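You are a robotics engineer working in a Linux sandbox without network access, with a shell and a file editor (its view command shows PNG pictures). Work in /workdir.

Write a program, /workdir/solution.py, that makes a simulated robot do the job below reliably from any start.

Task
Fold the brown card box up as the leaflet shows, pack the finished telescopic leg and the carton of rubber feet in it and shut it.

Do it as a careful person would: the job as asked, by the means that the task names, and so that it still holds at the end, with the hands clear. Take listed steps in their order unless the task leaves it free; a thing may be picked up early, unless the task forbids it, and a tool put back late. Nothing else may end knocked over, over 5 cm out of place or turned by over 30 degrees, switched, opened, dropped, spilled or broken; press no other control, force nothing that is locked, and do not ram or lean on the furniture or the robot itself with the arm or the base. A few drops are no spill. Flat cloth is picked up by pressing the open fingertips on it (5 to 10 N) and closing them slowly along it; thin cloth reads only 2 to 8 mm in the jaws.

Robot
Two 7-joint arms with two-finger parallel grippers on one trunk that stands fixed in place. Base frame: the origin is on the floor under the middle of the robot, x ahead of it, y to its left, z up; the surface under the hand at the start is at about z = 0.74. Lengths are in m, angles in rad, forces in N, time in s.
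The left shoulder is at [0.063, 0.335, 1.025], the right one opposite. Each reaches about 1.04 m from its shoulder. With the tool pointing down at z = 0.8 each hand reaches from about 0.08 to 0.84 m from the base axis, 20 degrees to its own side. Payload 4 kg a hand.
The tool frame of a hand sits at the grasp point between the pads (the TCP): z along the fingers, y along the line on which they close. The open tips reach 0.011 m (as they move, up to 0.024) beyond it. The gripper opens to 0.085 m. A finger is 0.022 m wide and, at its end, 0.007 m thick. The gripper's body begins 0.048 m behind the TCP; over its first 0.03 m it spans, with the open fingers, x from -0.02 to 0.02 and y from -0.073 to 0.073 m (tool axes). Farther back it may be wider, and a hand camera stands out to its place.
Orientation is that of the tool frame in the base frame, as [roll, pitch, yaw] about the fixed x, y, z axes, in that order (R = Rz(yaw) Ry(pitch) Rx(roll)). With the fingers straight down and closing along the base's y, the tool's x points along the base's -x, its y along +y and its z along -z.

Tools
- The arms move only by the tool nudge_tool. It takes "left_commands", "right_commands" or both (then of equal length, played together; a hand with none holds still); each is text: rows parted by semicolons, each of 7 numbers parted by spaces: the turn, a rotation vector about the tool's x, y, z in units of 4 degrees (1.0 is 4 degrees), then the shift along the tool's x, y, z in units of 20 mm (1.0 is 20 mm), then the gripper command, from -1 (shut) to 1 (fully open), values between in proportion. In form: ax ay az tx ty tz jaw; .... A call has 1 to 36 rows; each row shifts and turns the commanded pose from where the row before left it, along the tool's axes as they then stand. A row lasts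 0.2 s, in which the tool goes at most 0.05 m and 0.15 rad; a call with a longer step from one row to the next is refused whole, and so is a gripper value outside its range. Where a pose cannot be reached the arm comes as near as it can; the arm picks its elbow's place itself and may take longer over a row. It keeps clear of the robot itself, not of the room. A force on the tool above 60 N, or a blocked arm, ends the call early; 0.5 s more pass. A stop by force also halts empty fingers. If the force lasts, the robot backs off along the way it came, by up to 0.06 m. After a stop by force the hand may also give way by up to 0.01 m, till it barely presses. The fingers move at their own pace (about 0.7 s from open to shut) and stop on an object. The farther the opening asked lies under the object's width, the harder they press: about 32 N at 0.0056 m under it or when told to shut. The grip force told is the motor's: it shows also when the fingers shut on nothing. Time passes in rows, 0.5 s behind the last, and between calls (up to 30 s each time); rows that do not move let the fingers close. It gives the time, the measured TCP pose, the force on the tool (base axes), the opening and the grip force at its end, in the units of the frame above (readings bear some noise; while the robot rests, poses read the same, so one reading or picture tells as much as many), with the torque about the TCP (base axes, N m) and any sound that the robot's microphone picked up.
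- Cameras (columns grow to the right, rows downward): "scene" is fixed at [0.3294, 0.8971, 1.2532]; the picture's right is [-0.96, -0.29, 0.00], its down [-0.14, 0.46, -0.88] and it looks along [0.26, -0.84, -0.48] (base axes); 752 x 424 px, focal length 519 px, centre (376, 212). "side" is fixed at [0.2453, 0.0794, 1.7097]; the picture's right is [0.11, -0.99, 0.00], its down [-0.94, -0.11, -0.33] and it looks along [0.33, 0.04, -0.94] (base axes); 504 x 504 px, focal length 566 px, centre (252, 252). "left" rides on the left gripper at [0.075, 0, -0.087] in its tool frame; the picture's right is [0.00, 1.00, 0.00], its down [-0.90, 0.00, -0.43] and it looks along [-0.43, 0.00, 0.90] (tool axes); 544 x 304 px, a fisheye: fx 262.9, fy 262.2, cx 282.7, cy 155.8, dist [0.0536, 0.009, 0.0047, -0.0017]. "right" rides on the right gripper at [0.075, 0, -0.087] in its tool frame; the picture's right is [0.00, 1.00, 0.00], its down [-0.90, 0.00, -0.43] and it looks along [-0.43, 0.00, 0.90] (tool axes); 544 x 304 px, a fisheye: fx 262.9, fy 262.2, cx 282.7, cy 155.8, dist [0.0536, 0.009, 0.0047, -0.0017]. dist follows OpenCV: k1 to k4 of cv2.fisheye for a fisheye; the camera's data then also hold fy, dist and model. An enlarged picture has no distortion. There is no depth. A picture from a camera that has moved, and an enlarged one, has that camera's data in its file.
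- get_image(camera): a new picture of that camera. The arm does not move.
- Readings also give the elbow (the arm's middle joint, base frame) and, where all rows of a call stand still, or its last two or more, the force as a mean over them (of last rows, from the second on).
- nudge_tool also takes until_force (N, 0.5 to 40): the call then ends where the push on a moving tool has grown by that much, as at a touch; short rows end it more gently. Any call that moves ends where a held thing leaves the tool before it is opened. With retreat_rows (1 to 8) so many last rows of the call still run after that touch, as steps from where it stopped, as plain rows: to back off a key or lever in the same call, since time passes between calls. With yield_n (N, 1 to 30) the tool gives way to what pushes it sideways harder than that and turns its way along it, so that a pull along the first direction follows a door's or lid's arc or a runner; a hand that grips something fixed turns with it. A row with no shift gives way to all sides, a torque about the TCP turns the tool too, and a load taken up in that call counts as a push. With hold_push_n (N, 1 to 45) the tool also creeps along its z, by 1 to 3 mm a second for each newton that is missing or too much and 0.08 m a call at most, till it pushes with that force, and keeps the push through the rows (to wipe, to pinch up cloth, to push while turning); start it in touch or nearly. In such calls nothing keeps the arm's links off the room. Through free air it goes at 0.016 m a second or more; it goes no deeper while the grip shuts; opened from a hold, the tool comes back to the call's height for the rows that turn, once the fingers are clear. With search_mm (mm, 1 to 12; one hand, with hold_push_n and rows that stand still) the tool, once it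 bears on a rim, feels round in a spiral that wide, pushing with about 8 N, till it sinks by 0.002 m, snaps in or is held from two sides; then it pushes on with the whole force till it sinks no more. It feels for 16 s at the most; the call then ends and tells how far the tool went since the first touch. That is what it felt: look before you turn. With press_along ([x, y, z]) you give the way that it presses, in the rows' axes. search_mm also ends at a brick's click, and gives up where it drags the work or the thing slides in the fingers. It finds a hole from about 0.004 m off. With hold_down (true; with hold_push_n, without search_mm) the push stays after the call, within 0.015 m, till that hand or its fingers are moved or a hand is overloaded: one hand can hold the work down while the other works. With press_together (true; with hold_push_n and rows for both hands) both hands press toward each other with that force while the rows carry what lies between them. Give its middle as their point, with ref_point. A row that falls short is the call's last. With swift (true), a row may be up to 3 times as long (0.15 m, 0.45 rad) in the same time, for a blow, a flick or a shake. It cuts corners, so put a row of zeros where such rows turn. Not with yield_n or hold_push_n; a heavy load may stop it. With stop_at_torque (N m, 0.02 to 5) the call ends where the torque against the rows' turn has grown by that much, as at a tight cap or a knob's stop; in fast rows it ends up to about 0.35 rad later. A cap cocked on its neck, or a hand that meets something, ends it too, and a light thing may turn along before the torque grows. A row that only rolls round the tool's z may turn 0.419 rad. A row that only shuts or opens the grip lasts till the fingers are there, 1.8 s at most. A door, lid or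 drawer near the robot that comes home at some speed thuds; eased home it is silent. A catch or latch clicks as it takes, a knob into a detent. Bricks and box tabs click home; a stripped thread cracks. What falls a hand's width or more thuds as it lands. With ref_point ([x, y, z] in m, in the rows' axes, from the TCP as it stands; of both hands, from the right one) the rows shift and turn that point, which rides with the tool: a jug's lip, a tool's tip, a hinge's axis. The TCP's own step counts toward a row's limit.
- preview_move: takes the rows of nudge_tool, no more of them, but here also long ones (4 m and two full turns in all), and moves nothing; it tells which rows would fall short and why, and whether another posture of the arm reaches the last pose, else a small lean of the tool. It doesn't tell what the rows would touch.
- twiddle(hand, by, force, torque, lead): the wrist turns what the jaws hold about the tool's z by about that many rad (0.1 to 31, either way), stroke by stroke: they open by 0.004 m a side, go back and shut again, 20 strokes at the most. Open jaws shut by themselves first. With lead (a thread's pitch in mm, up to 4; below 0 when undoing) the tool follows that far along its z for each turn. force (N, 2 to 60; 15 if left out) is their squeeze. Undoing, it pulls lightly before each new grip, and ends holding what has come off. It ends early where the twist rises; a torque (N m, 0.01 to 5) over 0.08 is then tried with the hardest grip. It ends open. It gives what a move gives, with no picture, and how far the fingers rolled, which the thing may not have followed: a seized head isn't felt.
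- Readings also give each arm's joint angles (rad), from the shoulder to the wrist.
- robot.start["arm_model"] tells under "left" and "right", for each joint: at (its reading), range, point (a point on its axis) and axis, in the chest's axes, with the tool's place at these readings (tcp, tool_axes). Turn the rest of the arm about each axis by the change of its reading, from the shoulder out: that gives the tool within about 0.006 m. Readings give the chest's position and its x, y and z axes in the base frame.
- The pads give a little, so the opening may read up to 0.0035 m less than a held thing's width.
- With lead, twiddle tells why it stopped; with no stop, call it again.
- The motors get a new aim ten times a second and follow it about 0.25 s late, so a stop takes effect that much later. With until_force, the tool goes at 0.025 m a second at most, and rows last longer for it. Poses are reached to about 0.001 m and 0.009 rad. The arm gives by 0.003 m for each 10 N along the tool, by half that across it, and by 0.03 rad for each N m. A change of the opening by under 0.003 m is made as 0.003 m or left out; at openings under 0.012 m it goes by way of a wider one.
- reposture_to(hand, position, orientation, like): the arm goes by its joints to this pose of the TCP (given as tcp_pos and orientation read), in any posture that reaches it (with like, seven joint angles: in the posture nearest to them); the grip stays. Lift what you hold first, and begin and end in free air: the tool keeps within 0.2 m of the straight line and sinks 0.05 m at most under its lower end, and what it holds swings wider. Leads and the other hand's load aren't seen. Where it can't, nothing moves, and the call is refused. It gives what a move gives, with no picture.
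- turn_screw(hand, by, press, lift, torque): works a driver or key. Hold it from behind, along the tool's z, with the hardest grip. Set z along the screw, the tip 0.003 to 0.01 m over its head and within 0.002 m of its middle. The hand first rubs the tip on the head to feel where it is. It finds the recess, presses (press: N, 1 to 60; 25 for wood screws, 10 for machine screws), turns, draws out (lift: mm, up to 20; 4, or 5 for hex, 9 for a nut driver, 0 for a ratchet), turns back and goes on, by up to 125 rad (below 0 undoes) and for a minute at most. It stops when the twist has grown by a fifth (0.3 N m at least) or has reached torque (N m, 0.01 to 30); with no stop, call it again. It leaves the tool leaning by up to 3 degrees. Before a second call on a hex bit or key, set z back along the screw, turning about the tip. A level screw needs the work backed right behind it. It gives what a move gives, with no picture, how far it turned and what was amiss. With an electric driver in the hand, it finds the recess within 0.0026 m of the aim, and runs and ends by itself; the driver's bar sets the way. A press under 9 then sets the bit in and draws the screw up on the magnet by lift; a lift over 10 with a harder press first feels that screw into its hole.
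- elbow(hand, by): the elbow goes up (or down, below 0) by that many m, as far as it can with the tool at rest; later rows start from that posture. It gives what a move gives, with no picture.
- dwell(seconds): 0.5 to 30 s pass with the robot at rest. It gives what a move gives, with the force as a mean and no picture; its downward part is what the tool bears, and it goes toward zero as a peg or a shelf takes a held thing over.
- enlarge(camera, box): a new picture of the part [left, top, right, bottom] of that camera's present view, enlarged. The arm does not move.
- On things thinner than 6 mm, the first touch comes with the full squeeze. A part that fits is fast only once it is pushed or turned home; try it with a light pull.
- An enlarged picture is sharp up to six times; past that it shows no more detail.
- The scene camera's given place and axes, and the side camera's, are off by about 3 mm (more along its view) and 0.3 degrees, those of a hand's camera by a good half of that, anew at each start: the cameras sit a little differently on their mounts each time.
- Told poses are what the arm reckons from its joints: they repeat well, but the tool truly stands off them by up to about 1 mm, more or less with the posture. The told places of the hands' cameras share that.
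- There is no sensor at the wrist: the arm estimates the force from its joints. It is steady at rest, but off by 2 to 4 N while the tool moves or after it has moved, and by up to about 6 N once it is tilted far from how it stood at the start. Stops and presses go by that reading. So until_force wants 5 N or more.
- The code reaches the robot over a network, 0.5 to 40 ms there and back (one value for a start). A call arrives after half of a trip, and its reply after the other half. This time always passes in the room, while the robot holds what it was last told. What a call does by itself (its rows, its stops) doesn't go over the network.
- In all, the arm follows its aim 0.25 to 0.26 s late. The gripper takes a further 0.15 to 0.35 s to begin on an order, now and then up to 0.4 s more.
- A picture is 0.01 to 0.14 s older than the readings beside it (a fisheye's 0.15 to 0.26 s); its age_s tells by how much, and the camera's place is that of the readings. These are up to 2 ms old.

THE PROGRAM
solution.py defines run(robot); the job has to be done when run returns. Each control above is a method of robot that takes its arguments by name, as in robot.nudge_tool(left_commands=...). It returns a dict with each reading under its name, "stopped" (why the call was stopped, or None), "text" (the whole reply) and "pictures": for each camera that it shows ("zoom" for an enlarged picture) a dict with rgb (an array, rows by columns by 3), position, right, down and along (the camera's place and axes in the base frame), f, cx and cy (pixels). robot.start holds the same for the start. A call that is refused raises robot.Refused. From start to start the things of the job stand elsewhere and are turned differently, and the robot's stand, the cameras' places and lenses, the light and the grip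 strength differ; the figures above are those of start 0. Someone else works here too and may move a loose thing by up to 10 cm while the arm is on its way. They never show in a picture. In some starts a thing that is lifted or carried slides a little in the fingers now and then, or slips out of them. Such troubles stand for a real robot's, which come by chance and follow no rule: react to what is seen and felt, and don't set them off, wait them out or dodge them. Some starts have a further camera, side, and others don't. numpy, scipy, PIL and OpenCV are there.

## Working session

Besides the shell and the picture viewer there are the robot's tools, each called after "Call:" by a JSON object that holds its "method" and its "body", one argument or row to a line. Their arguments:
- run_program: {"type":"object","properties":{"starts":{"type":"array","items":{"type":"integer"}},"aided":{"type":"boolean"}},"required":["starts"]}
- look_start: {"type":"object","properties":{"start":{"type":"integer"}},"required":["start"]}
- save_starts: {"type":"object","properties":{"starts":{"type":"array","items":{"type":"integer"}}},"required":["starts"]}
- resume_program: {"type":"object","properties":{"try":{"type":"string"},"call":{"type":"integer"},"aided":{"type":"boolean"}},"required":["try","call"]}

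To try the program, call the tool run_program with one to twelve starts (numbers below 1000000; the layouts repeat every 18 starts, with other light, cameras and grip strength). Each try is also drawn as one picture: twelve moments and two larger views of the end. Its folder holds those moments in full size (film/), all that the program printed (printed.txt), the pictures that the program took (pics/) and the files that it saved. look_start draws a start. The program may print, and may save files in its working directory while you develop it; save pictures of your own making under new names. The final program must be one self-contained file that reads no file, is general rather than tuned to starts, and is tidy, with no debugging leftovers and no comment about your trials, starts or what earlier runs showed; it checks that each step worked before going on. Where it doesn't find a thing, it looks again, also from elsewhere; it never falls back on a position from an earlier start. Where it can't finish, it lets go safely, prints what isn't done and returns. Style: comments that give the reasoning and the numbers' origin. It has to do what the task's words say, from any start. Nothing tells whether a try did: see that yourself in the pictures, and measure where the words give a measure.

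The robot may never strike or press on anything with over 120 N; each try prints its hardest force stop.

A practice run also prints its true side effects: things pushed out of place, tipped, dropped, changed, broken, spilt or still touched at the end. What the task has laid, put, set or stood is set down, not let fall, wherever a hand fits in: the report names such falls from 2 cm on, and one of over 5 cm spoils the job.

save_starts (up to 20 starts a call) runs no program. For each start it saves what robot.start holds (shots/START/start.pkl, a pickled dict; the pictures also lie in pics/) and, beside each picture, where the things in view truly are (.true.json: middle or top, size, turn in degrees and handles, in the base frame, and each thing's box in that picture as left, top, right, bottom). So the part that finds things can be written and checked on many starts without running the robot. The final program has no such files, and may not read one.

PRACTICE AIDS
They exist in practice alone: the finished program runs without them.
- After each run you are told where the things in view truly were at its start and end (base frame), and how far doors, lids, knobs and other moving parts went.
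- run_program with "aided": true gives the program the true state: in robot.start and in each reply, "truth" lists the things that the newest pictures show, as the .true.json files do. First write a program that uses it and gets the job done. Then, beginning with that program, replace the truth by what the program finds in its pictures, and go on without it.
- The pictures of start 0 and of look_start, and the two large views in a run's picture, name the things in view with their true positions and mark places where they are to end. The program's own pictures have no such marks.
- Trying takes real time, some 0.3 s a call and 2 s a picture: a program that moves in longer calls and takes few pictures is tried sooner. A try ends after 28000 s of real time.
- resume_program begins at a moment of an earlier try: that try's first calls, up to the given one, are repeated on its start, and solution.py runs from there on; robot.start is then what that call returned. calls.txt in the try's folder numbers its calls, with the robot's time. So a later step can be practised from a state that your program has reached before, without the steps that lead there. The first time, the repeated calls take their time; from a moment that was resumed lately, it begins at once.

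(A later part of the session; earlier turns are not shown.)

```bash
cd /workdir; cat src/p4_job.py
```

```text
# --------------------------------------------------------------------------------------------
# The job. One hand pins the box to the table while the other folds.
# --------------------------------------------------------------------------------------------

SPRING_BACK = 0.635   # see the top of the file
SHUT = {'back wall': 88, 'lid': 91, 'flap': 88}
LOCKED = {'front wall': 90, 'wall top': 85, 'inner wall': 95}
# Where the lid and the front wall spring back to if they do not hold.
AJAR = [{'back wall': wall, 'lid': lid, 'flap': 60}
        for wall in (35, 47, 60, 75, 88) for lid in range(0, 81, 10)]
UNLOCKED = [{'front wall': wall, 'wall top': 0.6 * roll, 'inner wall': 0.4 * roll}
            for wall in (40, 55, 70) for roll in (0, 30, 60, 90, 120)]


def kept(angle):
    """The angle that a crease keeps after it was held at this one."""
    return SPRING_BACK * (angle - 9.5)


class Bench:
    """Finding, placing and pinning the box: what every folding step needs."""

    def __init__(self, robot):
        self.robot = robot
        self.arms = Arms(robot)
        self.eyes = Eyes(robot, self.arms)
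        self.box = Box()
        self.leaflet = self.board = None
        self.station = None     # x, y and yaw at which the box is worked on
        self.pin_spot = None    # the hand that pins the box, and where
        self.effort = 0.0       # how much deeper a finger presses, after attempts that slipped

    # ---- poses in the box frame

    def pose(self, point, axes, gap=0.0):
        return Pose(self.box.origin + self.box.axes @ point, self.box.axes @ axes, gap)

    def tip(self, hand):
        return self.box.axes.T @ (self.arms.measured(hand).tip - self.box.origin)

    def shift(self, hand, by, **options):
        self.arms.shift(hand, self.box.axes @ by, **options)

    def clear_height(self):
        return max(90.0, self.box.rim()[..., 2].max() - TABLE + 30)

    def rise(self, hand):
        self.arms.rise(hand, self.clear_height())

    def hover(self, hand, pose):
        """Goes over the top of the box to a place above the pose."""
        self.rise(hand)
        self.arms.travel(hand, pose.at_height(max(self.clear_height(), pose.tip[2] - TABLE)))

    def lower(self, hand, pose):
        """Comes down on a pose that should be free; a touch means that something has moved."""
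        self.hover(hand, pose)
        if self.arms.move(hand, pose, until_force=10, speed=25):
            raise Disturbed('something is in the way')

    def touch_down(self, hand, point, axes):
        """Sets the shut fingertips on the surface at `point`."""
        corner = PAD * abs(axes[2, 0]) + 7 * abs(axes[2, 1])    # leaning fingers land on a corner
        self.lower(hand, self.pose(point + (corner + 6) * Z, axes))
        if not self.arms.feel(hand, -14 * Z):
            raise Disturbed('nothing under the fingers')

    def step_aside(self, hand):
        """Beside the box, with the camera looking in at it."""
        s = SIGN[hand]
        self.hover(hand, Pose((self.box.origin[0] + 40, self.box.origin[1] + s * 170, TABLE + 150),
                              hand_axes(s * Y)))

    def back_off(self):
        """Loosens any grip and takes both hands up; the one that pins the box goes last."""
        for hand in sorted(HANDS, key=lambda hand: hand in self.arms.pressing):
            if self.arms.width(hand) > 2:
                self.arms.set_gap(hand, min(self.arms.width(hand) + 15, OPEN))
            self.rise(hand)

    # ---- looking

    def survey(self):
        """Finds the blank, the leaflet and the board, and calibrates the cameras on the blank.

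        A camera's mounting error turns with the hand and the blank does not, so pictures from
        two turns of each hand tell them apart.
        """
        for hand, y in (('left', 260), ('right', -60)):
            self.arms.set_gap(hand, 0)
            self.arms.reposture(hand, Pose((450, y, TABLE + 230), hand_axes(SIGN[hand] * Y)))
        for x, height in ((480, 230), (540, 280), (430, 280)):
            views = []
            for turned in (False, True):
                self.arms.move_both({hand: [Pose((x, y, TABLE + height),
                                                 hand_axes(X if turned else SIGN[hand] * Y))]
                                     for hand, y in (('left', 260), ('right', -80))})
                views += self.eyes.look(*HANDS, *([] if turned else self.eyes.fixed))
            self.box = search(self.box, views[:3], (500, 150), 320, range(0, 360, 10))
            _, hits = fit(self.box, views)
            self.leaflet, self.board = leaflet_foot(views), board_side(self.box, views)
            if sound(hits, 0.8) and self.leaflet is not None and self.board is not None:
                fit(self.box, views, calibrate=True)
                return
        raise Failed('the blank, the leaflet and the board were not all found')

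    def locate(self, loose=(), options=(), cameras=HANDS):
        """Updates the box from new pictures. `options` are the ways a fold may have ended."""
        before, views = self.box, self.eyes.look(*cameras)
        box = copy.deepcopy(before)
        if options:
            pick(box, views, options)
        if not sound(fit(box, views, loose)[1]):
            views += self.eyes.look(*(name for name in self.eyes.fixed if name not in cameras))
            box = search(before, views, before.origin, 128, before.yaw + np.arange(-45, 46, 9))
            if options:
                pick(box, views, options)
            if not sound(fit(box, views, loose)[1]):
                raise Disturbed('the box is not seen where it was')
        self.box = box
        if self.arms.pressing and not self.near(before.state[:3], 12, 6):
            raise Disturbed('the box has moved')
        return views

    def check(self, crease, least, panel=None):
        """Whether a crease has kept at least this angle. The model gets the angle that is seen."""
        expected, short = self.box[crease], np.arange(0, least, 2.0)
        gross = [{crease: angle} for angle in np.arange(0, expected - 20, 8)]
        views = self.locate((), gross, (*HANDS, 'scene'))
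        if self.box[crease] < least - 25:       # the outline tells no finer than that
            return False
        for angles in (np.arange(least, expected + 15, 2.0), short):
            contrasts = gauge(self.box, views, crease, panel or crease, angles)
            self.box[crease] = angles[contrasts.argmax()]
            if contrasts.max() > SHARP:
                break
        return self.box[crease] >= least

    def near(self, pose, distance, angle):
        return (np.linalg.norm(self.box.state[:2] - pose[:2]) < distance
                and abs(wrap(self.box.yaw - pose[2])) < angle)

    def find_again(self, options):
        """With both hands up and apart, looks for the box all round its last place."""
        self.back_off()
        for height in (200, 280):
            for hand in HANDS:
                s = SIGN[hand]
                self.hover(hand, Pose((self.box.origin[0] + 30, 190 + s * 170, TABLE + height),
                                      hand_axes(s * Y)))
            views = self.eyes.look(*HANDS, *self.eyes.fixed)
            box = search(self.box, views, self.box.origin, 192, range(0, 360, 10))
            pick(box, views, options)
            if sound(fit(box, views, self.springy())[1], 0.5):
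                self.box = box
                return
        raise Failed('the box is lost from sight')

    def springy(self):
        """The creases that the box's own weight bends."""
        return [name for name in ('floor', 'back wall', 'lid') if self.box[name] > 5]

    # ---- placing the box

    def set_station(self, room_ahead, furthest, yaw):
        """As far out as suits the arms, with this much room before the leaflet.

        The right hand works up to 180 mm right of the box's middle and must clear the board.
        """
        y = max(190.0, self.board + 205)
        foot = np.polyval(self.leaflet, (y - 80, y + 80)).min()
        self.station = vec(min(furthest, foot - room_ahead), y, yaw)

    def clamp(self, pose):
        """The nearest pose, further left and nearer the robot, clear of board and leaflet."""
        x, y, _ = self.box.at(*pose).rim()[0].T
        left = max(0.0, self.board + 20 - y.min())
        back = max(0.0, (x + 15 - np.polyval(self.leaflet, y + left)).max())
        return pose + (-back, left, 0)

    def slide(self):
        """Drags the box toward its station with a fingertip of each hand.

        The pads grip card twice as well as the table does, so the card goes with them. The
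        hands lean apart, and turn the box by 50 degrees at most, so that they never meet.
        """
        begin = self.box.state[:3].copy()
        change = self.station - begin
        change[2] = wrap(change[2])
        share = min(1.0, 50 / max(abs(change[2]), 1))
        way = [self.clamp(begin + change * part) for part in np.linspace(0, share, 8)]
        way.insert(0, vec(begin[0], way[0][1], begin[2]))     # away from the board first
        # Friction acts at a panel's corners, so small panels far apart turn the box most easily.
        if max(self.box['left side'], self.box['right side']) < 2:
            spots = [vec(93, 123, CARD), vec(-93, -123, CARD)]      # two ears
        elif self.box['floor'] < 2:
            spots = [vec(190, 112, CARD), vec(-15, -45, CARD)]      # a wing and the floor
        else:
            spots = [vec(185, 42, CARD), vec(185, -42, CARD)]       # only the lid lies flat
        if (turn(Z, way[4][2]) @ (spots[0] - spots[1]))[1] < 0:
            spots.reverse()
        for hand, spot in zip(HANDS, spots):
            self.hover(hand, Pose(self.pose(spot, np.eye(3)).tip, hand_axes(SIGN[hand] * Y, 20)))
        self.locate()
        if not self.near(begin, 10, 5):
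            return
        ways = {}
        for hand, spot in zip(HANDS, spots):
            axes = hand_axes(SIGN[hand] * Y, 20)
            self.touch_down(hand, spot, self.box.axes.T @ axes)
            height = self.arms.height(hand) - 6       # 6 mm into the card is about 12 N
            ways[hand] = [Pose(vec(x, y, 0) + turn(Z, yaw) @ spot, axes).at_height(height)
                          for x, y, yaw in (begin, *way)]
        self.arms.move_both({hand: way[:1] for hand, way in ways.items()}, speed=20)
        self.arms.move_both({hand: way[1:] for hand, way in ways.items()}, speed=60)
        self.box = self.box.at(*way[-1])
        self.arms.move_both({hand: [self.arms.aim[hand].at_height(self.clear_height())]
                             for hand in HANDS})
        self.locate()

    def carry(self):
        """Takes the tray by its front wall, rocks it onto its floor and moves it to its station."""
        self.step_aside('right')
        self.locate(self.springy())

        def grip(tilt, height, gap):
            tipped = turn(Y, tilt)
            return self.pose(BACK_CREASE + tipped @ (vec(-63, 20, height) - BACK_CREASE),
                             tipped @ hand_axes(-Y), gap)

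        tilt = self.box['floor']
        self.lower('left', grip(tilt, 100, 40))
        if self.arms.move('left', grip(tilt, 28, 40), until_force=10, speed=25):
            raise Disturbed('the fingers missed the front wall')
        self.arms.move('left', grip(tilt, 28, 0), still=6)
        if not 5 < self.arms.width('left') < 16:       # two walls and the gap between them
            raise Disturbed('the front wall is not between the fingers')
        self.arms.move('left', *(grip(a, 28, 0) for a in np.linspace(tilt, 0, 4)[1:]), speed=60)
        self.box['floor'], self.box['back wall'] = 0, self.box['back wall'] + tilt
        self.box = self.box.at(*self.station)
        self.arms.move('left', grip(0, 28, 0), speed=60, spin=17)
        self.arms.set_gap('left', 32)
        self.rise('left')
        self.locate(self.springy())

    def place(self, upright=False):
        """Brings the box to its station: with the lid flat on the table, or else `upright`."""
        for _ in range(8):
            if self.near(self.station, 14, 5) and not (upright and self.box['floor'] > 5):
                return
            self.back_off()
            self.carry() if upright else self.slide()
        raise Disturbed('the box does not follow the hands')

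    def pin(self, hand, spot, axes, force):
        """Holds the box down with one hand, unless that hand does so there already."""
        if hand not in self.arms.pressing or self.pin_spot != (hand, *spot):
            self.touch_down(hand, spot, axes)
            self.arms.press(hand, force)
            self.pin_spot = (hand, *spot)
            self.locate(self.springy())

    def do(self, name, attempt, station, options):
        """Repeats an attempt until it reports success, finding the box anew after trouble.

        `options` are the states in which a broken-off attempt may have left the creases.
        """
        self.set_station(*station)
        lost, self.effort = False, 0.0
        for _ in range(6):
            try:
                if lost:
                    self.find_again(options)
                    lost = False
                if not (self.arms.pressing and self.near(self.station, 25, 10)):
                    self.place(upright=station[2] != 0)
                if attempt():
                    return
                print(f'{name}: not yet as it should be')
                self.effort = min(self.effort + 2.5, 7.5)
            except (Disturbed, self.robot.Refused) as trouble:
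                print(f'{name}: {trouble}')
                lost = True
        raise Failed('six attempts did not work')


class Folder(Bench):
    """The leaflet's steps."""

    def feel_edge(self, hand, axes, point, toward):
        """Sets the fingers on the table at `point`, slides them to the card, tells where."""
        self.touch_down(hand, vec(*point[:2], 0), axes)
        self.shift(hand, 0.3 * Z)
        if not self.arms.feel(hand, self.box.axes @ (20 * toward), force=5):
            raise Disturbed('no edge of card beside the fingers')
        return self.tip(hand)

    def bend(self, name, hand, crease, out, length, radius, peak):
        """Folds up a panel that lies on the table, with the side of the shut fingers.

        No finger gets under flat card, so the pad is pressed against the cut edge with 14 N or
        more and lifts it by friction. That may slip, but leaves the edge off the table; from there
        a second go holds until the pad can push on the panel's face, `radius` from the crease.
        """
        axes = hand_axes(out)

        def arc(angle, reach):
            """A point of the panel's outer face."""
            return crease + out * (reach * cos(angle) + CARD / 2 * sin(angle)) \
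                + Z * (reach * sin(angle) - CARD / 2 * cos(angle))

        def pry(first, last, squeeze):
            """Follows the edge's arc, `squeeze` inside it (the arm gives 1.1 to 2 N a mm)."""
            edge = arc(first, length)
            if first < 20:
                offset = self.feel_edge(hand, axes, edge + (PAD + 7) * out, -out) - edge
            else:
                offset = PAD * out - 8 * Z
                self.lower(hand, self.pose(edge + offset + 8 * out, axes))
            way = [self.pose(arc(angle, length - squeeze) + offset, axes)
                   for angle in np.arange(first, last + 1, 4.5)]
            self.arms.move(hand, way[0], speed=20)
            self.arms.move(hand, *way, speed=25)

        angle = self.box[name]
        if angle < 3:
            pry(0, 36, 13 + self.effort)
            self.arms.wait(1.5)
            self.shift(hand, 22 * out, speed=50)
            angle = 5
        pry(angle, max(angle, 60), 10 + self.effort)
        self.box[name] = kept(peak)
        self.arms.move(hand, *(self.pose(arc(a, radius) + PAD * out, axes)
                               for a in np.linspace(max(70, angle + 10), peak, 10)), speed=50)
        self.arms.wait(6)
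        self.arms.move(hand, *(self.pose(arc(a, radius - 4) + PAD * out, axes)
                               for a in np.linspace(peak - 12, kept(peak) - 28, 5)), speed=80)
        self.rise(hand)

    def squeeze(self, hand, *way, **options):
        """One call for each pose: the fingers lag by half a second, and catch up in between."""
        for pose in way:
            self.arms.move(hand, pose, **options)

    def pin_floor(self, hand):
        self.pin(hand, vec(0, SIGN[hand] * 45, CARD), hand_axes(SIGN[hand] * Y, 20), 30)

    def side(self, hand):
        """Step 2. The sides have to keep 84 degrees, or their ears block the inner wall later."""
        s, name = SIGN[hand], f'{hand} side'
        self.hover(hand, self.pose(vec(0, s * 168, 0), hand_axes(s * Y)))
        self.pin_floor(OTHER[hand])
        # The finger's width and the arm's give take 6 degrees off the 155 that are asked.
        self.bend(name, hand, vec(0, s * FLOOR_V, CARD / 2), s * Y, SIDE, 42, 155)
        self.box[name] = 86
        for end in ('front', 'back'):
            self.box[f'{hand} {end} ear'] = -12     # bent back against the flat walls on the way
        return self.check(name, 80)

    def ear(self, hand, end):
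        """Step 3. One finger sweeps the ear in, then both squeeze it toward its side wall."""
        s, e, name = SIGN[hand], {'front': -1, 'back': 1}[end], f'{hand} {end} ear'

        def at(angle, gap=62):
            """The inner finger's corner is on the ear's outer face, level with its top edge.

            Pushing tips the side inward, and the ear's foot would then catch in the tab's slot.
            So the finger slides up and toward the crease as it goes, and its drag lifts the ear.
            """
            radius, height = (np.interp(angle, (40, 115), ends) for ends in ((52, 45), (12, 26)))
            # This ear is too near the left shoulder for the arm to fold with the hand upright.
            lean = np.interp(angle, (30, 90), (20, 8)) if name == 'left front ear' else 0
            u = EAR_U + radius * cos(angle) + CARD / 2 * sin(angle) + PAD / cos(lean)
            v = FLOOR_V - radius * sin(angle) + CARD / 2 * cos(angle) + gap / 2
            v += 10 * np.clip((100 - angle) / 20, 0, 1)     # at first the finger's back pushes
            return self.pose(vec(e * u - (52 - height) * sin(lean) / cos(lean), s * v, height),
                             hand_axes(X, lean), gap)

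        self.hover(hand, at(-42))
        self.pin_floor(OTHER[hand])
        self.lower(hand, at(-42))
        self.arms.move(hand, *(at(angle) for angle in range(-30, 121, 10)), speed=80)
        self.squeeze(hand, *(at(angle, 45 * sin(angle) + CARD)
                             for angle in np.linspace(125, 150, 4)), speed=40)
        self.arms.wait(5)
        self.squeeze(hand, at(120), speed=50, still=4)
        self.arms.move(hand, *(at(angle) for angle in range(110, 60, -10)), speed=80)
        self.rise(hand)
        self.box[name] = 86
        return self.check(name, 70)

    def pin_tray(self, u, force):
        """The left wrist leans ahead and to the left, or its forearm would cross the right hand."""
        self.pin('left', vec(u, -12, CARD), hand_axes(X, 22, unit(vec(2, 1, 0))), force)

    def front_wall(self):
        """Step 4. The wall is pried up by its side edge: its far edge would bend the wrong crease.

        Its crease is long and stiff, so both hands press harder than for the other panels.
        """
        axes = hand_axes(-Y)
        self.hover('right', self.pose(vec(-111, -116, 0), axes))
        self.pin_tray(-44, 40)

        def pry(first, last, radius, squeeze, seconds):
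            edge = vec(-FLOOR_U - radius * cos(first), -98, 0)
            begin = self.feel_edge('right', axes, edge - (PAD + 7) * Y, Y)
            begin += (squeeze + self.effort) * Y

            def at(angle):
                return self.pose(begin + radius * (slope(180 - angle) - slope(180 - first)), axes)

            self.arms.move('right', at(first), speed=20)
            self.arms.move('right', *map(at, np.arange(first + 5, last + 1, 5)), speed=25)
            self.arms.wait(seconds)
            self.arms.move('right', *map(at, np.linspace(last - 10, kept(last), 3)), speed=40)
            self.shift('right', -(19 + self.effort) * Y, speed=40)

        angle = self.box['front wall']
        if angle < 4:
            pry(0, 30, 47, 12, 2)
            angle = 6
        pry(angle, 81, 44, 11, 4)
        self.box['front wall'] = 37
        self.rise('right')
        return self.check('front wall', 24, 'inner wall')

    def roll_over(self):
        """Steps 4 and 5. The open hand stands the front wall up and rolls the inner wall over it.

        The far finger does the pushing. Once the inner wall points down the hand straddles both
        walls, and a low squeeze brings the tabs over their slots.
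        """
        def at(wall, roll, radius, lean, gap):
            """The finger is on the inner wall, which is bent by `roll` from the front wall."""
            angle = 180 - wall - roll
            point = (vec(-FLOOR_U, 0, CARD / 2) + WALL * slope(180 - wall)
                     + TOP * slope(180 - wall - roll / 2) + radius * slope(angle)
                     + CARD / 2 * slope(angle + 90))
            back = 7 * np.clip((10 + angle - lean) / 20, 0, 1)      # the finger's thickness
            return self.pose(point - slope(lean) * (gap / 2 + back), hand_axes(-Y, lean, -X), gap)

        def raising():
            """The way up to an upright front wall, from however the walls stand now."""
            roll = max(0.0, self.box['wall top'] + self.box['inner wall'] - 20)
            walls = np.linspace(min(self.box['front wall'] - 12, 80), 90, 8)
            return roll, [at(wall, roll, np.interp(wall, (40, 60), (38, 42)),
                             np.interp(wall + roll, (40, 80), (0, 20)), 45) for wall in walls]

        self.hover('right', raising()[1][0].shifted(self.box.axes @ (-15 * X)))
        self.pin_tray(42, 30)
        rolled, way = raising()
        self.lower('right', way[0].shifted(self.box.axes @ vec(-15, 0, 10)))
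        self.arms.heard = ''
        self.arms.move('right', *way, speed=50)
        # Pushed past upright, the front wall would drive the ears under the inner wall, so from
        # a roll of 75 degrees on the finger draws it back a little.
        self.squeeze('right', *(at(*numbers) for numbers in (
            (91, 15, 43, 20, 50), (91, 30, 43, 20, 55), (91, 45, 43, 20, 55), (91, 60, 43, 20, 55),
            (90, 75, 43, 20, 55), (89, 85, 43, 20, 55), (88, 95, 43, 15, 55), (88, 105, 42, 10, 52),
            (90, 120, 41, 5, 46), (90, 135, 40, 0, 38), (90, 150, 40, 0, 29))
            if numbers[1] > rolled), speed=50)
        # The tabs drag on the floor before they reach the slots. It takes 20 N right above the
        # floor to drive them over, so the arm pulls with another 10 N while the jaws shut.
        def grip(u, z, gap):
            return self.pose(vec(u, 0, z), hand_axes(-Y), gap)

        self.squeeze('right', grip(-51, 13, 34), speed=30)
        for pull in (-74, -79, -84):
            self.squeeze('right', grip(-54, 7, 32), grip(-60, 3, 28), grip(-66, 2, 22),
                         grip(pull + 4, 2, 0), grip(pull, 2, 0), speed=30, still=2)
            self.arms.wait(4)
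            if self.arms.width('right') < 12:       # two walls and the gap between them
                break
        self.squeeze('right', grip(-64, 6, 0), speed=30)
        self.squeeze('right', grip(-64, 6, 30), still=5)
        self.box['front wall'], self.box['wall top'], self.box['inner wall'] = LOCKED.values()
        self.rise('right')
        self.locate((), UNLOCKED, (*HANDS, 'scene'))
        return self.box['front wall'] > 84

    def seat_tabs(self):
        """Step 5. A press on the wall's top clicks the two tabs home."""
        self.hover('right', self.pose(vec(-62, 0, 0), hand_axes(-Y)))
        self.pin_tray(42, 30)
        for v in (0, -53, 53):      # the middle, and if need be over each tab
            self.lower('right', self.pose(vec(-62, v, 64), hand_axes(-Y)))
            if not self.arms.feel('right', -16 * Z):
                raise Disturbed('the front wall is not under the fingers')
            self.shift('right', -12 * Z, speed=20, still=2)     # about 18 N
            self.rise('right')
            if self.arms.heard.count('click') >= 2:
                break
        return True

    def pin_lid(self, hand):
        self.pin(hand, vec(185, SIGN[hand] * 40, CARD), hand_axes(SIGN[hand] * Y, 20), 30)

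    def back_wall(self):
        """Step 6. With the lid pinned, a finger on the front wall rolls the tray up on its back.

        That bends the back crease to 90 degrees and leaves the lid flat for step 7.
        """
        axes = hand_axes(X)

        def at(tilt, squeeze):
            face = vec(-FLOOR_U - CARD / 2 + squeeze, -45, 25)
            return self.pose(BACK_CREASE + turn(Y, tilt) @ (face - BACK_CREASE) - PAD * X, axes)

        self.hover('right', at(0, -10))
        self.pin_lid('left')
        tilt = self.box['floor']
        self.lower('right', at(tilt, -10))
        self.arms.move('right', at(tilt, 9), speed=25)
        self.arms.move('right', *(at(a, 9) for a in np.linspace(tilt, 92, 16)), speed=60)
        self.arms.wait(5)
        self.arms.move('right', *(at(a, 6) for a in np.linspace(85, 35, 8)), at(25, -10), speed=60)
        self.box['floor'] = 31      # the tray's weight draws it down from the 51 that the crease keeps
        self.rise('right')
        return self.check('floor', 20, 'wall top')

    def wing(self, hand):
        """Step 7. Wings that keep over 80 degrees find their way in between the sides."""
        s, name = SIGN[hand], f'{hand} wing'
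        crease = vec(198, s * WING_V, CARD / 2)
        self.hover(hand, self.pose(crease + s * 64 * Y, hand_axes(s * Y)))
        self.pin_lid(OTHER[hand])
        self.bend(name, hand, crease, s * Y, TONGUE, 38, 150)
        self.box[name] = 87
        return self.check(name, 78)

    def flap(self):
        """Step 7. The flap is left at about 58 degrees: its spring is what holds the lid shut."""
        crease = vec(FLOOR_U + WALL + LID, 45, CARD / 2)
        self.hover('left', self.pose(crease + 64 * X, hand_axes(X)))
        self.pin_lid('right')
        self.bend('flap', 'left', crease, X, TONGUE, 38, 102)
        return self.check('flap', 44)

    def shut(self):
        """Step 8. The open left hand swings the lid over while the right one tucks the flap in.

        One left finger pushes on the lid and the other keeps the back wall upright. Until the lid
        is at 60 degrees that would shove the box away, so the right hand holds a corner down.
        """
        def fork(wall, lid, radius, lean, offset=(0, 0, 0)):
            point = (BACK_CREASE + WALL * slope(wall) + radius * slope(wall + lid)
                     + CARD / 2 * slope(wall + lid - 90) - 10 * Y + offset)
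            return self.pose(point + OPEN / 2 * slope(-lean), hand_axes(Y, lean, X), OPEN)

        def tucker(u, z):
            return self.pose(vec(u, -10, z), hand_axes(-Y, 20, -X))

        corner = hand_axes(-Y, 42)      # leaning out sideways, clear of the flap's sweep
        self.pin('right', vec(-61, -81, 56), corner, 15)
        wall = self.box['back wall']
        self.lower('left', fork(wall, 0, 122, 15, (35, 0, -15)))
        self.arms.move('left', *(fork(a, 0, 122, np.interp(a, (42, 66, 90), (15, 20, 28)), (13, 0, -15))
                                 for a in np.linspace(wall, 90, 8)), speed=80)
        self.arms.move('left', *(fork(90, lid, radius, lean, (u, 0, 0)) for lid, radius, lean, u in (
            (10, 104, 30, 9), (20, 99, 32, 7), (30, 94, 34, 5), (38, 89, 35, 3), (50, 82, 35, 1),
            (57, 78, 35, 0), (63, 75.5, 35, 0))), speed=60)
        self.box['back wall'], self.box['lid'] = 90, 61.5
        self.shift('right', vec(0, -5, 22), speed=50)
        self.arms.sync('right')
        self.arms.move('right', self.pose(vec(-80, -105, 85), corner),
                       self.pose(vec(-115, -100, 100), hand_axes(-Y, 20, -X)), tucker(-111, 100))
        self.locate(('lid', 'flap'), cameras=(*HANDS, 'scene'))
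        # The finger bends the flap to 110 degrees, so that its edge is behind the inner wall,
        # and keeps it there while the lid comes down far enough for the edge to be in.
        self.arms.move('right', *(tucker(u, z) for u, z in (
            (-76, 94), (-68, 86), (-58, 81), (-47, 80))), speed=40, still=2)
        for lid, u, z in ((67, -48, 74), (71, -50, 68), (76, -53, 65)):
            self.arms.move_both({'left': [fork(90, lid, 75.5, 98 - lid)], 'right': [tucker(u, z)]},
                                speed=30)
        self.shift('right', vec(-30, 0, 15))
        self.arms.move('left', *(fork(90, lid, 75.5, 98 - lid) for lid in (78, 84, 90)), speed=30)
        self.arms.wait(5)
        self.shift('left', vec(6, 0, 6), speed=40)
        self.shift('left', vec(10, 0, 70), speed=80)
        for name, angle in SHUT.items():
            self.box[name] = angle
        for hand in reversed(HANDS):
            self.step_aside(hand)
        self.arms.wait(5)
        self.locate(('back wall', 'lid'), AJAR, (*HANDS, 'scene'))
        return self.box['back wall'] + self.box['lid'] > 172
```

```bash
cd /workdir; cat src/p5_pack.py src/p2b_items.py; cat dbg.py
```

```text
class Job(Folder):
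    """Packing, and the order of it all."""

    def __init__(self, robot):
        super().__init__(robot)
        self.leg, self.carton = Item('leg', LEG, 14.5), Item('carton', CARTON, 64)
        self.packed = []
        self.taken_at = None    # the pose in which the right hand took what it holds

    def grasp(self, item, gap):
        """The fingers beside the thing's middle, and 3 mm above what it lies on.

        The leg is taken across its tube. The carton is taken by its ends, because in the box
        there is room for the fingers only there. The camera stays away from the shoulder.
        """
        heading = item.yaw + (0 if item is self.leg else 90)
        heading = self.box.yaw + wrap(2 * (heading - self.box.yaw)) / 2
        tip = item.middle - (item.height / 2 - 3) * Z
        return Pose(tip, hand_axes(turn(Z, heading) @ X), item.grip).opened(gap)

    def find(self, item):
        """Looks from one place after another, and closely from two sides where it seems to be."""
        x, y = self.box.origin[:2]
        for lookout in ((520, -150), (400, -200), (620, -200), (x + 60, y - 130), (x + 30, y)):
            self.hover('right', Pose((*lookout, TABLE + 260), hand_axes(X), OPEN))
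            far = self.eyes.look('right', *self.eyes.fixed)
            if item.search(far) < FAINT:
                continue
            above, close = self.grasp(item, OPEN).at_height(140), []
            for side in (-50, 50):
                self.hover('right', above.shifted(side * above.axes[:, 1]))
                close += self.eyes.look('right')
            # Seen from right above, the carton's top may be all glare; the far views help there.
            for views in (far + close, close):
                if item.search(views) > FAINT and \
                        item.fit(close, (X, Y, Z), (Z, item.axes[:, 1]), (4, 1)) > CRISP:
                    return
        raise Disturbed(f'the {item.name} is not seen')

    def take(self, item):
        """Looks once more from right above the thing, comes down round it and grips."""
        gap = min(item.grip + 22, OPEN)
        self.hover('right', self.grasp(item, gap))
        self.arms.move('right', self.grasp(item, gap).shifted(60 * Z))
        if item.fit(self.eyes.look('right'), (X, Y)) < CRISP:
            raise Disturbed(f'the {item.name} has moved')
        low = self.grasp(item, gap)
        self.arms.move('right', low.shifted(35 * Z), speed=80)
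        if self.arms.move('right', low, until_force=6, speed=25):
            if self.arms.measured('right').tcp[2] > low.tcp[2] + 6:
                raise Disturbed(f'something lies beside the {item.name}')
            self.arms.shift('right', 2 * Z)
        self.arms.set_gap('right', item.grip - 7)       # 5.6 mm under the width is the full grip
        if not -5 < self.arms.width('right') - item.grip < 2:       # the pads give up to 3.5 mm
            raise Disturbed(f'the {item.name} is not between the fingers')
        self.taken_at, self.arms.holding = self.arms.aim['right'], True
        along = self.taken_at.axes[:, 1]        # the jaws have drawn the thing to their middle
        item.middle = item.middle + along * (along @ (self.taken_at.tip - item.middle))

    def bring(self, item, place, height, yaw, **options):
        """Moves the held thing until it is level, with its underside at this height."""
        middle, axes = vec(*place[:2], TABLE + height + item.height / 2), turn(Z, yaw)
        hand, turned = self.arms.aim['right'], axes @ item.axes.T
        goal = Pose(middle + turned @ (hand.tip - item.middle), turned @ hand.axes, hand.gap)
        item.middle, item.axes = middle, axes
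        return self.arms.move('right', goal, **options)

    def regard_leg(self, view):
        """Corrects for a leg that has slid in the fingers; the box is only 17 mm longer.

        Only the half on the camera's side is used, for the gripper hides most of the other.
        """
        hand, seen = self.arms.aim['right'], copy.copy(self.leg)
        across, along, down = hand.axes.T
        view.clear[:] = True
        view.clear[int(view.project(hand.tip + 14 * across - 10 * down)[1]):] = False
        seen.fit([view], (across, down), (along / 2,), (2, 12))
        if seen.fit([view], (across, along, down), (along / 2,), (1, 1)) > CRISP:
            self.leg.middle = self.leg.middle + across * (across @ (seen.middle - self.leg.middle))

    def stow(self, item):
        """Carries the thing low, lifts it over the wall and sets it down along the box."""
        # The board's rail and the other thing are 32 mm high. Within 210 mm of the box's middle
        # the leg could touch a corner. The walls are under 60 mm, and the leg may sag by 15.
        away = item.middle - self.box.origin
        near = self.box.origin + unit(away) * min(210, np.linalg.norm(away))
        over = 76 if item is self.leg else 68
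        self.bring(item, item.middle, max(42, item.middle[2] - TABLE), item.yaw, speed=60)
        self.bring(item, near, max(42, item.middle[2] - TABLE - 11), self.lay(item)[1], speed=100)
        self.bring(item, near, over, item.yaw, speed=60)
        self.bring(item, self.box.origin, over, item.yaw, speed=100)
        views = self.locate(self.springy(), cameras=('right', 'left', 'scene'))
        if item is self.leg:
            self.regard_leg(views[0])
        spot, yaw = self.lay(item)
        self.bring(item, spot, over, yaw, speed=60)
        self.bring(item, spot, CARD - 10, yaw, until_force=5, speed=25)
        if self.arms.height('right') > 25:
            raise Disturbed(f'the {item.name} has met something above the floor')
        self.arms.holding = False
        self.arms.set_gap('right', min(item.grip + 12, OPEN))
        self.rise('right')

    def lay(self, item):
        """The thing's place and yaw in the box: across it, the leg behind and the carton before."""
        spot = vec(37 if item is self.leg else -9, 0, CARD + item.height / 2)
        return (self.box.origin + self.box.axes @ spot,
                item.yaw + wrap(2 * (self.box.yaw + 90 - item.yaw)) / 2)

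    def lies_well(self, item, view):
        """Whether the thing lies on the floor, clear of where the flap and the wings come down."""
        item.middle, yaw = self.lay(item)
        item.axes = turn(Z, yaw)
        sharp = item.fit([view], (X, Y), first=(3, 5))
        u, v, _ = ((item.points() - self.box.origin) @ self.box.axes).T
        return sharp > CRISP and -46 < u.min() and u.max() < 62 and abs(v).max() < 89

    def pack(self):
        for item in (self.leg, self.carton):
            if item not in self.packed:
                x, y = self.box.origin[:2]
                self.hover('left', Pose((x - 10, y + 250, TABLE + 200), hand_axes(Y)))
                self.find(item)
                self.take(item)
                self.stow(item)
                view = self.locate(self.springy(), cameras=('right', 'left'))[0]
                self.packed = [each for each in (*self.packed, item) if self.lies_well(each, view)]
        return len(self.packed) == 2

    def back_off(self):
        """A thing that is still in the fingers is first set down where it was taken."""
        if self.arms.holding and self.arms.width('right') > self.taken_at.gap + 2:
            self.arms.rise('right', 80)
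            self.arms.travel('right', self.taken_at.at_height(80))
            self.arms.move('right', self.taken_at.shifted(-6 * Z), until_force=5, speed=25)
        self.arms.holding = False
        super().back_off()

    def steps(self):
        """The steps in the leaflet's order, as the arguments of `do`.

        A station is given as the room needed ahead of the box's middle, the greatest x that
        suits the arms, and the yaw.
        """
        def bent(crease, most=90):
            return [{crease: angle} for angle in range(0, most + 1, 10)]

        flat = (305, 470, 0)        # the flap's edge is 289 mm ahead
        lid = (365, 400, 0)         # the left hand and its camera need room behind the flap
        upright = (305, 430, 40)    # turned, so that each hand has its own side of the lid
        return [
            ('right side up', lambda: self.side('right'), flat, bent('right side')),
            ('left side up', lambda: self.side('left'), flat, bent('left side')),
            ('left front ear in', lambda: self.ear('left', 'front'), flat, []),
            ('left back ear in', lambda: self.ear('left', 'back'), flat, []),
            ('right back ear in', lambda: self.ear('right', 'back'), flat, []),
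            ('right front ear in', lambda: self.ear('right', 'front'), flat, []),
            ('front wall up', self.front_wall, flat, bent('front wall', 50)),
            ('inner wall rolled over', self.roll_over, flat, [*UNLOCKED, LOCKED]),
            ('tabs clicked home', self.seat_tabs, flat, []),
            ('back wall up', self.back_wall, lid, bent('floor', 50)),
            ('right wing in', lambda: self.wing('right'), lid, bent('right wing')),
            ('left wing in', lambda: self.wing('left'), lid, bent('left wing')),
            ('flap in', self.flap, lid, bent('flap', 60)),
            ('leg and carton packed', self.pack, upright, []),
            ('lid shut', self.shut, upright, [*AJAR, SHUT]),
        ]


def run(robot):
    job = Job(robot)
    steps = job.steps()
    try:
        job.survey()
        while steps:
            job.do(*steps[0])
            steps.pop(0)
        print('The box is folded, packed and shut.')
    except (Failed, Disturbed, robot.Refused) as trouble:
        print(f'Giving up: {trouble}. Not done: {", ".join(name for name, *_ in steps)}.')
        for _ in range(3):
            try:
                job.back_off()
                return
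            except (Disturbed, robot.Refused) as hindrance:
                print(f'Backing off: {hindrance}')


# --------------------------------------------------------------------------------------------
# The things to pack. Each is a row of blocks: found by its colours, then fitted by its edges.
# --------------------------------------------------------------------------------------------

# Along the thing from, to; width, height, colour. Measured in the pictures, like the box.
LEG = ((-82, -56, 11, 11, 'dark'), (-56, -29, 22, 22, 'dark'), (-29, 51.5, 14.5, 14.5, 'dark'),
       (51.5, 71.5, 22, 22, 'white'), (71.5, 82, 14.5, 14.5, 'dark'))
CARTON = ((-32, 32, 40, 23, 'yellow'),)
# Weights of the logs of red, green and blue, and a patch size that the colour does not fill.
COLOURS = {'dark': ((-1, 0, 0), 45), 'white': ((0, 0, 1), 45), 'yellow': ((-1, 2, -1), 75)}
CELL = 3.0            # of the map in which things are sought
FAINT = 0.15
CRISP = 0.4


def colour_maps(views, grid):
    """How much darker, whiter and more yellow than its surroundings each place of the grid is."""
    maps, count = dict.fromkeys(COLOURS, 0.0), 0
    for view in views:
        pixels = view.project(grid)
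        light, seen = view.read(view.light, pixels), view.read(view.clear, pixels) > 0.9
        for colour, (weights, size) in COLOURS.items():
            image = np.where(seen, light @ weights, 99).astype(np.float32)
            disc = cv2.getStructuringElement(cv2.MORPH_ELLIPSE, (int(size / CELL),) * 2)
            maps[colour] += seen * cv2.morphologyEx(image, cv2.MORPH_TOPHAT, disc).clip(0, 0.8)
        count += seen
    return {colour: total / np.maximum(count, 1.5) for colour, total in maps.items()}


class Item:
    """A thing to pack, with its middle and its axes; the first axis runs along it."""

    def __init__(self, name, blocks, grip):
        self.name, self.blocks, self.grip = name, blocks, grip
        self.height = max(block[3] for block in blocks)
        self.middle, self.axes = np.zeros(3), np.eye(3)
        edges = []      # point, direction, and the normal of a face that shows the edge
        for first, last, width, height, _ in blocks:
            corners = np.array([(first, width / 2, 0), (last, width / 2, 0),
                                (last, -width / 2, 0), (first, -width / 2, 0)])
            for a, b in zip(corners, np.roll(corners, -1, axis=0)):
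                along, count = unit(b - a), 8    # as many on the short edges, which fix the length
                if along[1] and any(other[2] > width and a[0] in other[:2] for other in blocks):
                    continue    # this end is inside a thicker block
                for point in np.linspace(a, b, count + 2)[1:-1]:
                    edges += [(point + height / 2 * Z, along, Z),
                              (point - height / 2 * Z, along, np.cross(Z, along))]
        self.edges = np.swapaxes(edges, 0, 1)

    @property
    def yaw(self):
        return np.degrees(np.arctan2(self.axes[1, 0], self.axes[0, 0]))

    def points(self):
        return self.edges[0] @ self.axes.T + self.middle

    def sharpness(self, view, middles, axes, blur):
        """For each pose and edge point, the step in colour there, 0 to 1; nan where hidden."""
        points, (along, facing) = self.points(), self.edges[1:] @ self.axes.T
        shown = ((view.position - points) * facing).sum(axis=1) > 0
        normal = unit(view.project(points + along) - view.project(points))[:, ::-1] * (1, -1)
        reach = np.maximum(blur * view.camera['f'] / view.range(points), 1.2)
        pixels = view.project(self.edges[0, shown] @ axes.swapaxes(1, 2) + middles[:, None])
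        sides = [pixels + sign * (normal * reach[:, None])[shown] for sign in (-1, 1)]
        contrast = np.linalg.norm(np.subtract(*(view.read(view.light, at) for at in sides)), axis=2)
        seen = np.minimum(*(view.read(view.clear, at) for at in sides)) > 0.9
        return np.where(seen, contrast / (contrast + 0.3), np.nan)

    def fit(self, views, shifts, pivots=(Z,), first=(4, 2)):
        """Finds the sharpest pose along the shifts and about the pivots; is it crisp in all views?

        A grid is tried first (its step, and the steps to either side), then ever finer moves.
        """
        for step, span in (first, *[(step, 1) for step in (3, 2, 1, 0.5) for _ in range(3)]):
            count = np.arange(-span, span + 1)
            turns = [Rotation.from_rotvec(np.radians(step) * np.dot(move, pivots)).as_matrix()
                     for move in itertools.product((-1, 0, 1), repeat=len(pivots))]
            moves = np.array(list(itertools.product(count, repeat=len(shifts))))
            middles = np.tile(self.middle + step * moves @ shifts, (len(turns), 1))
            axes = np.repeat(turns @ self.axes, len(moves), axis=0)
            steps = [self.sharpness(view, middles, axes, 0.8 * step) for view in views]
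            # Hidden edges count as middling, so that the fit neither seeks nor shuns them.
            best = sum(np.nan_to_num(s, nan=0.3).mean(axis=1) for s in steps).argmax()
            self.middle, self.axes = middles[best], axes[best]
        return min(np.nansum(s[best]) / max(np.isfinite(s[best]).sum(), 25) for s in steps)

    def search(self, views):
        """Seeks the thing on the whole table. Returns the contrast of its faintest block."""
        grid = table_grid(np.arange(150, 800, CELL), np.arange(-420, 480, CELL)) + 18 * Z
        maps, best = colour_maps(views, grid), 0.0
        offsets = CELL * np.moveaxis(np.mgrid[-28:29, -28:29], 0, -1)
        for yaw in range(0, 360, 6):
            a, b = np.moveaxis(offsets @ turn(Z, yaw)[:2, :2], -1, 0)
            masks = [((first < a) & (a < last) & (abs(b) < width / 2), colour)
                     for first, last, width, _, colour in self.blocks if width * (last - first) > 400]
            means = np.array([cv2.filter2D(maps[colour], -1, mask / mask.sum())
                              for mask, colour in masks])
            score = means.min(axis=0) + 0.5 * means.mean(axis=0)
            if score.max() > best:
                best, cell = score.max(), np.unravel_index(score.argmax(), score.shape)
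                self.middle, self.axes, faintest = grid[cell], turn(Z, yaw), means.min(axis=0)[cell]
        return faintest if best else 0.0
"""dev wrapper: logs truth next to estimates, saves state at step boundaries, saves views"""
import sys,pickle,time,traceback,builtins,os,glob
sys.path.insert(0,'/workdir')
import numpy as np, core
from core import *
from vt import true_pose
np.set_printoptions(precision=1,suppress=True,linewidth=250)
def log(*a):
    with open('log.txt','a') as f: builtins.print(*a,file=f)
core.print=lambda *a:log('PRINT',*a)
LENIENT=False
TN={'left wing':'left lid wing','right wing':'right lid wing','flap':'lid flap'}
ab=lambda n:''.join(w[0] for w in n.split())
def fk(m,q):
    ax=np.array(m['axis']); pt=np.array(m['point']); Rs=Rotation.from_rotvec(unit(ax)*(np.array(q)-m['at'])[:,None]).as_matrix(); R=np.eye(3); t=np.zeros(3); P=[]
    for i in range(7): P.append(R@pt[i]+t); t=t+R@(pt[i]-Rs[i]@pt[i]); R=R@Rs[i]
    tcp=R@m['tcp']+t; return np.array([P[1],P[3],P[5],tcp+(P[5]-tcp)*0.35])*1000
def margins(model,r):
    t=np.linspace(0,1,16)[:,None]; L={}; jm=(9,'')
    for h in HANDS:
        q=np.array(r[h+'_joint angles']); P=fk(model[h],q); L[h]=np.vstack([a+t*(b-a) for a,b in zip(P,P[1:])]); lim=np.array(model[h]['range'])
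        d=np.minimum(q-lim[:,0],lim[:,1]-q); jm=min(jm,(d.min(),'%sj%d'%(h[0],d.argmin()+1)))
    return dict(gap=(np.linalg.norm(L['left'][:,None]-L['right'][None],axis=2).min(),''),joint=(jm[0]*57.3,jm[1]),elbowy=(r['right_elbow'][1]*1000,''),j6=(min(abs(r[h+'_joint angles'][5]) for h in HANDS)*57.3,''))
class Proxy:
    inh=np.zeros(3); int=0
    def __init__(s,r,n=0): s.r=r; s.start=r.start; s.Refused=r.Refused; s.n=n; s.T={}; s.cur={}; s.job=None; s.trace=False; s.worst={}; s.note(r.start)
    def note(s,r):
        t=r.get('truth')
        if t:
            t=t.get('things',t) if isinstance(t,dict) else t
            s.cur={k['name'].replace('brown card box ',''):k for k in t}; s.T.update(s.cur)
    def __getattr__(s,k):
        f=getattr(s.r,k)
        def g(**a):
            s.n+=1
            try: r=f(**a)
            except s.r.Refused as e: log('REFUSED',k,e); raise
            s.note(r)
            if k not in ('get_image','enlarge'):
                s.m=margins(s.start['arm_model'],r)
                for key,v in s.m.items(): s.worst[key]=min(s.worst.get(key,(1e9,)),(*v,s.n))
                ex=[l for l in r['text'].split('\n') if not l.startswith(('clock','left_','right_','chest','stopped','left joints','right joints'))]
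                if ex: log('  TEXT',s.n,' | '.join(ex)[:300])
                if r.get('stopped') and 'changed' not in r['stopped']: log('  STOP',s.n,r['stopped'][:150])
                if s.job and s.job.arms.holding and k=='nudge_tool':
                    for nm in INAME.values():
                        t=s.cur.get(nm)
                        if t:
                            R=Rotation.from_euler('xyz',r['right_orientation']).as_matrix(); e=R.T@(np.array(t['centre'])-r['right_tcp_pos'])*1000
                            if np.linalg.norm(e)<45 and (np.linalg.norm(e-getattr(s,'inh',e+9))>2.5 or abs(t['tilt']-getattr(s,'int',0))>2): log('  inhand',s.n,nm[:3],e,'tilt',t['tilt'],'w %.1f'%(1000*r['right_gripper_width'])); s.inh=e; s.int=t['tilt']
                if s.trace and s.job and k=='nudge_tool': s.job.arms.now=r; s.job.show('  .')
            return r
        return g
INAME={'leg':'finished telescopic leg','carton':'carton of rubber feet'}
JOB=[None]
def itrue(it):
    t=JOB[0].robot.T.get(INAME[it.name]); 
    return np.array([*(np.array(t['centre'])*1000),t['yaw']+180,t['tilt']]) if t else np.zeros(5)
def ierr(it):
    d=ist(it)-itrue(it); d[3]=wrap(d[3]) if it.name=='leg' else wrap(2*d[3])/2; return d
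def ist(it): return np.array([*it.middle,it.yaw,np.degrees(np.arccos(min(1,it.axes[2,2])))])
def dumpv(V): return [(v.name,v.camera,v.mount.copy(),np.packbits(v.clear),JOB[0].eyes.tints[v.name]) for v in V]
def wrapitem(name):
    f=getattr(core.Item,name)
    def g(it,views,*a,**k):
        b=(it.middle.copy(),it.axes.copy()); r=f(it,views,*a,**k); n=JOB[0].robot.n
        log('  ',it.name,name,n,(np.array(r)*100).astype(int),'true',itrue(it),'err',ierr(it))
        pickle.dump(dict(views=dumpv(views),before=b,after=(it.middle.copy(),it.axes.copy()),true=itrue(it),name=it.name,a=a,k=k),open('it%03d%s.pkl'%(n,name[0]),'wb')); return r
    setattr(core.Item,name,g)
wrapitem('search'); wrapitem('fit')
class Dbg(core.Job if hasattr(core,'Job') else Folder):
    def show(s,tag):
        p=s.robot; B=s.box.axes; f=lambda v:' '.join('%.0f'%x for x in v)
        b=p.cur.get('brown card box')
        log(tag,p.n,*['%s(%s)F(%s)w%.0fG%.0f'%(h[0].upper(),f(s.tip(h)),f(B.T@s.arms.force(h)),s.arms.width(h),s.arms.now[h+'_grasp_force']) for h in HANDS if h not in getattr(s,'mute',())],
            'g%.0f'%p.m['gap'][0] if p.trace and hasattr(p,'m') else '',
            *(['box',f(B.T@(np.array(b['centre'])*1000-s.box.origin)),b['tilt']] if b else []),
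            ' '.join('%s=%.0f'%(ab(n),t['now']) for n,t in sorted(p.cur.items()) if 'now' in t and abs(t['now'])>1 and not any(m in n for m in getattr(s,'mute',()))))
    def err(s):
        T=s.robot.cur
        try:
            if s.box['floor']>3:
                p=np.array(T['lid']['pivot'][:2])*1000; q=np.array(T['lid flap']['pivot'][:2])*1000; a=np.degrees(np.arctan2(*(q-p)[::-1]))
                tp=np.array([*(p-119.7*np.array([cos(a),sin(a)])),a])
            else: tp=true_pose({k:v for k,v in T.items() if k not in ('lid','lid flap')})
        except KeyError: return '-'
        d=s.box.state[:3]-tp; d[:2]=(s.box.axes.T@[*d[:2],0])[:2]; d[2]=wrap(d[2]); return d
    def locate(s,loose=(),options=(),cameras=HANDS):
        H=[]; f0=core.fit; before=s.box.state.copy(); V=[]
        def f(b,views,*a,**k): r=f0(b,views,*a,**k); H.append(r[1]); V[:]=views; return r
        core.fit=f
        try: s.V=super().locate(loose,options,cameras); return s.V
        finally:
            core.fit=f0; T=s.robot.cur
            names=set(loose)|{n for o in options for n in o}
            log('  loc',s.robot.n,s.box.state[:3],'err',s.err(),'hits %d %.2f'%(len(H[-1]),H[-1].mean()) if H and len(H[-1]) else 'none','x%d'%len(H),
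                *['%s %.0f/%.0f'%(ab(n),s.box[n],T.get(TN.get(n,n),{}).get('now',T.get('brown card box',{}).get('tilt',-1) if n=='floor' else -1)) for n in sorted(names)])
            if getattr(s,'keep',True): pickle.dump(dict(views=[(v.name,v.camera,v.mount.copy(),np.packbits(v.clear),s.eyes.tints[v.name]) for v in V],before=before,after=s.box.state.copy(),T=T,loose=loose,options=options),open('loc%03d.pkl'%s.robot.n,'wb'))
    def true(s,n):
        T=s.robot.cur
        return T.get('brown card box',{}).get('tilt',-1) if n=='floor' else T.get(TN.get(n,n),{}).get('now',-1)
    def check(s,crease,least,panel=None):
        ex=s.box[crease]; r=super().check(crease,least,panel); V=s.V; got=s.box[crease]; t=s.true(crease)
        s.box[crease]=ex; A=np.arange(ex-24,ex+15,3); g=core.gauge(s.box,V,crease,panel or crease,A); s.box[crease]=got
        log('  CHECK',crease,r,'got %.0f true %.0f'%(got,t),'from %.0f:'%A[0],*(100*g).astype(int))
        if LENIENT and not r and t>=least: log('  FALSE ALARM'); s.box[crease]=t; return True
        return r
    def state(s): return dict(n=s.robot.n,job={k:v for k,v in s.__dict__.items() if k not in ('robot','arms','eyes','V')},arms={k:v for k,v in s.arms.__dict__.items() if k!='robot'},eyes={k:v for k,v in s.eyes.__dict__.items() if k not in ('robot','arms')},model=s.robot.start['arm_model'])
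    def restore(s,st):
        s.__dict__.update(st['job']); s.arms.__dict__.update(st['arms']); s.eyes.__dict__.update(st['eyes']); s.robot.n=st['n']
def go(robot,resume=None,last=99,trace=(),mute=(),hook=None,fine=0):
    if fine:
        mv=core.Arms.move
        def move(self,hand,*way,**o):
            if len(way)<=fine or 'until_force' in o: return mv(self,hand,*way,**o)
            for k in range(0,len(way),fine): mv(self,hand,*way[k:k+fine],**o)
        core.Arms.move=move
    t0=time.time(); p=Proxy(robot); first=0
    if resume:
        st=pickle.load(open('/workdir/runs/%s/state%02d.pkl'%resume,'rb')); first=resume[1]
        p.start=dict(robot.start,arm_model=st['model'],pictures={k:None for k in st['eyes']['fixed']}); 
        if 'left_tcp_pos' not in p.start: p.start.update({k:v for k,v in st['arms']['now'].items() if k not in p.start})
    j=Dbg(p); p.job=j; JOB[0]=j
    if resume: j.restore(st)
    j.mute=mute
    try:
        if not resume: j.survey(); log('survey',j.box.state[:3],j.err(),j.leaflet,j.board)
        if hook: hook(j)
        for k,step in enumerate(j.steps()):
            if k<first or k>last: continue
            pickle.dump(j.state(),open('state%02d.pkl'%k,'wb')); p.trace=k in trace
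            log('== step',k,step[0],'call',p.n,'t=%.0f real=%.0f'%(j.arms.now['clock'],time.time()-t0))
            p.worst={}; j.do(*step); j.show('  done'); log('  worst',*['%s %.0f%s@%d'%(a,*b) for a,b in p.worst.items()])
        pickle.dump(j.state(),open('state%02d.pkl'%(min(last,len(j.steps())-1)+1),'wb')); log('== end call',p.n,'real=%.0f'%(time.time()-t0))
    except Exception: log(traceback.format_exc()[-900:]); j.show('crash')
    return j

def packonly(robot):
    t0=time.time(); p=Proxy(robot); j=Dbg(p); p.job=j; JOB[0]=j; j.keep=False; j.mute=('ear','side','wing','wall','flap','left','lid')
    try:
        j.survey(); log('survey',j.box.state[:3],j.err(),j.leaflet,j.board)
        j.place=lambda *a:None
        for step in j.steps()[13:14]:
            log('== step',step[0],'call',p.n,'t=%.0f real=%.0f'%(j.arms.now['clock'],time.time()-t0)); p.worst={}
            j.do(*step); log('  worst',*['%s %.0f%s@%d'%(a,*b) for a,b in p.worst.items()])
    except Exception: log(traceback.format_exc()[-900:]); j.show('crash')
def once():
    def do(j,name,attempt,station,options): j.set_station(*station); j.place(station[2]!=0) if not j.arms.pressing else 0; log('  RESULT',attempt())
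    Dbg.do=do
```

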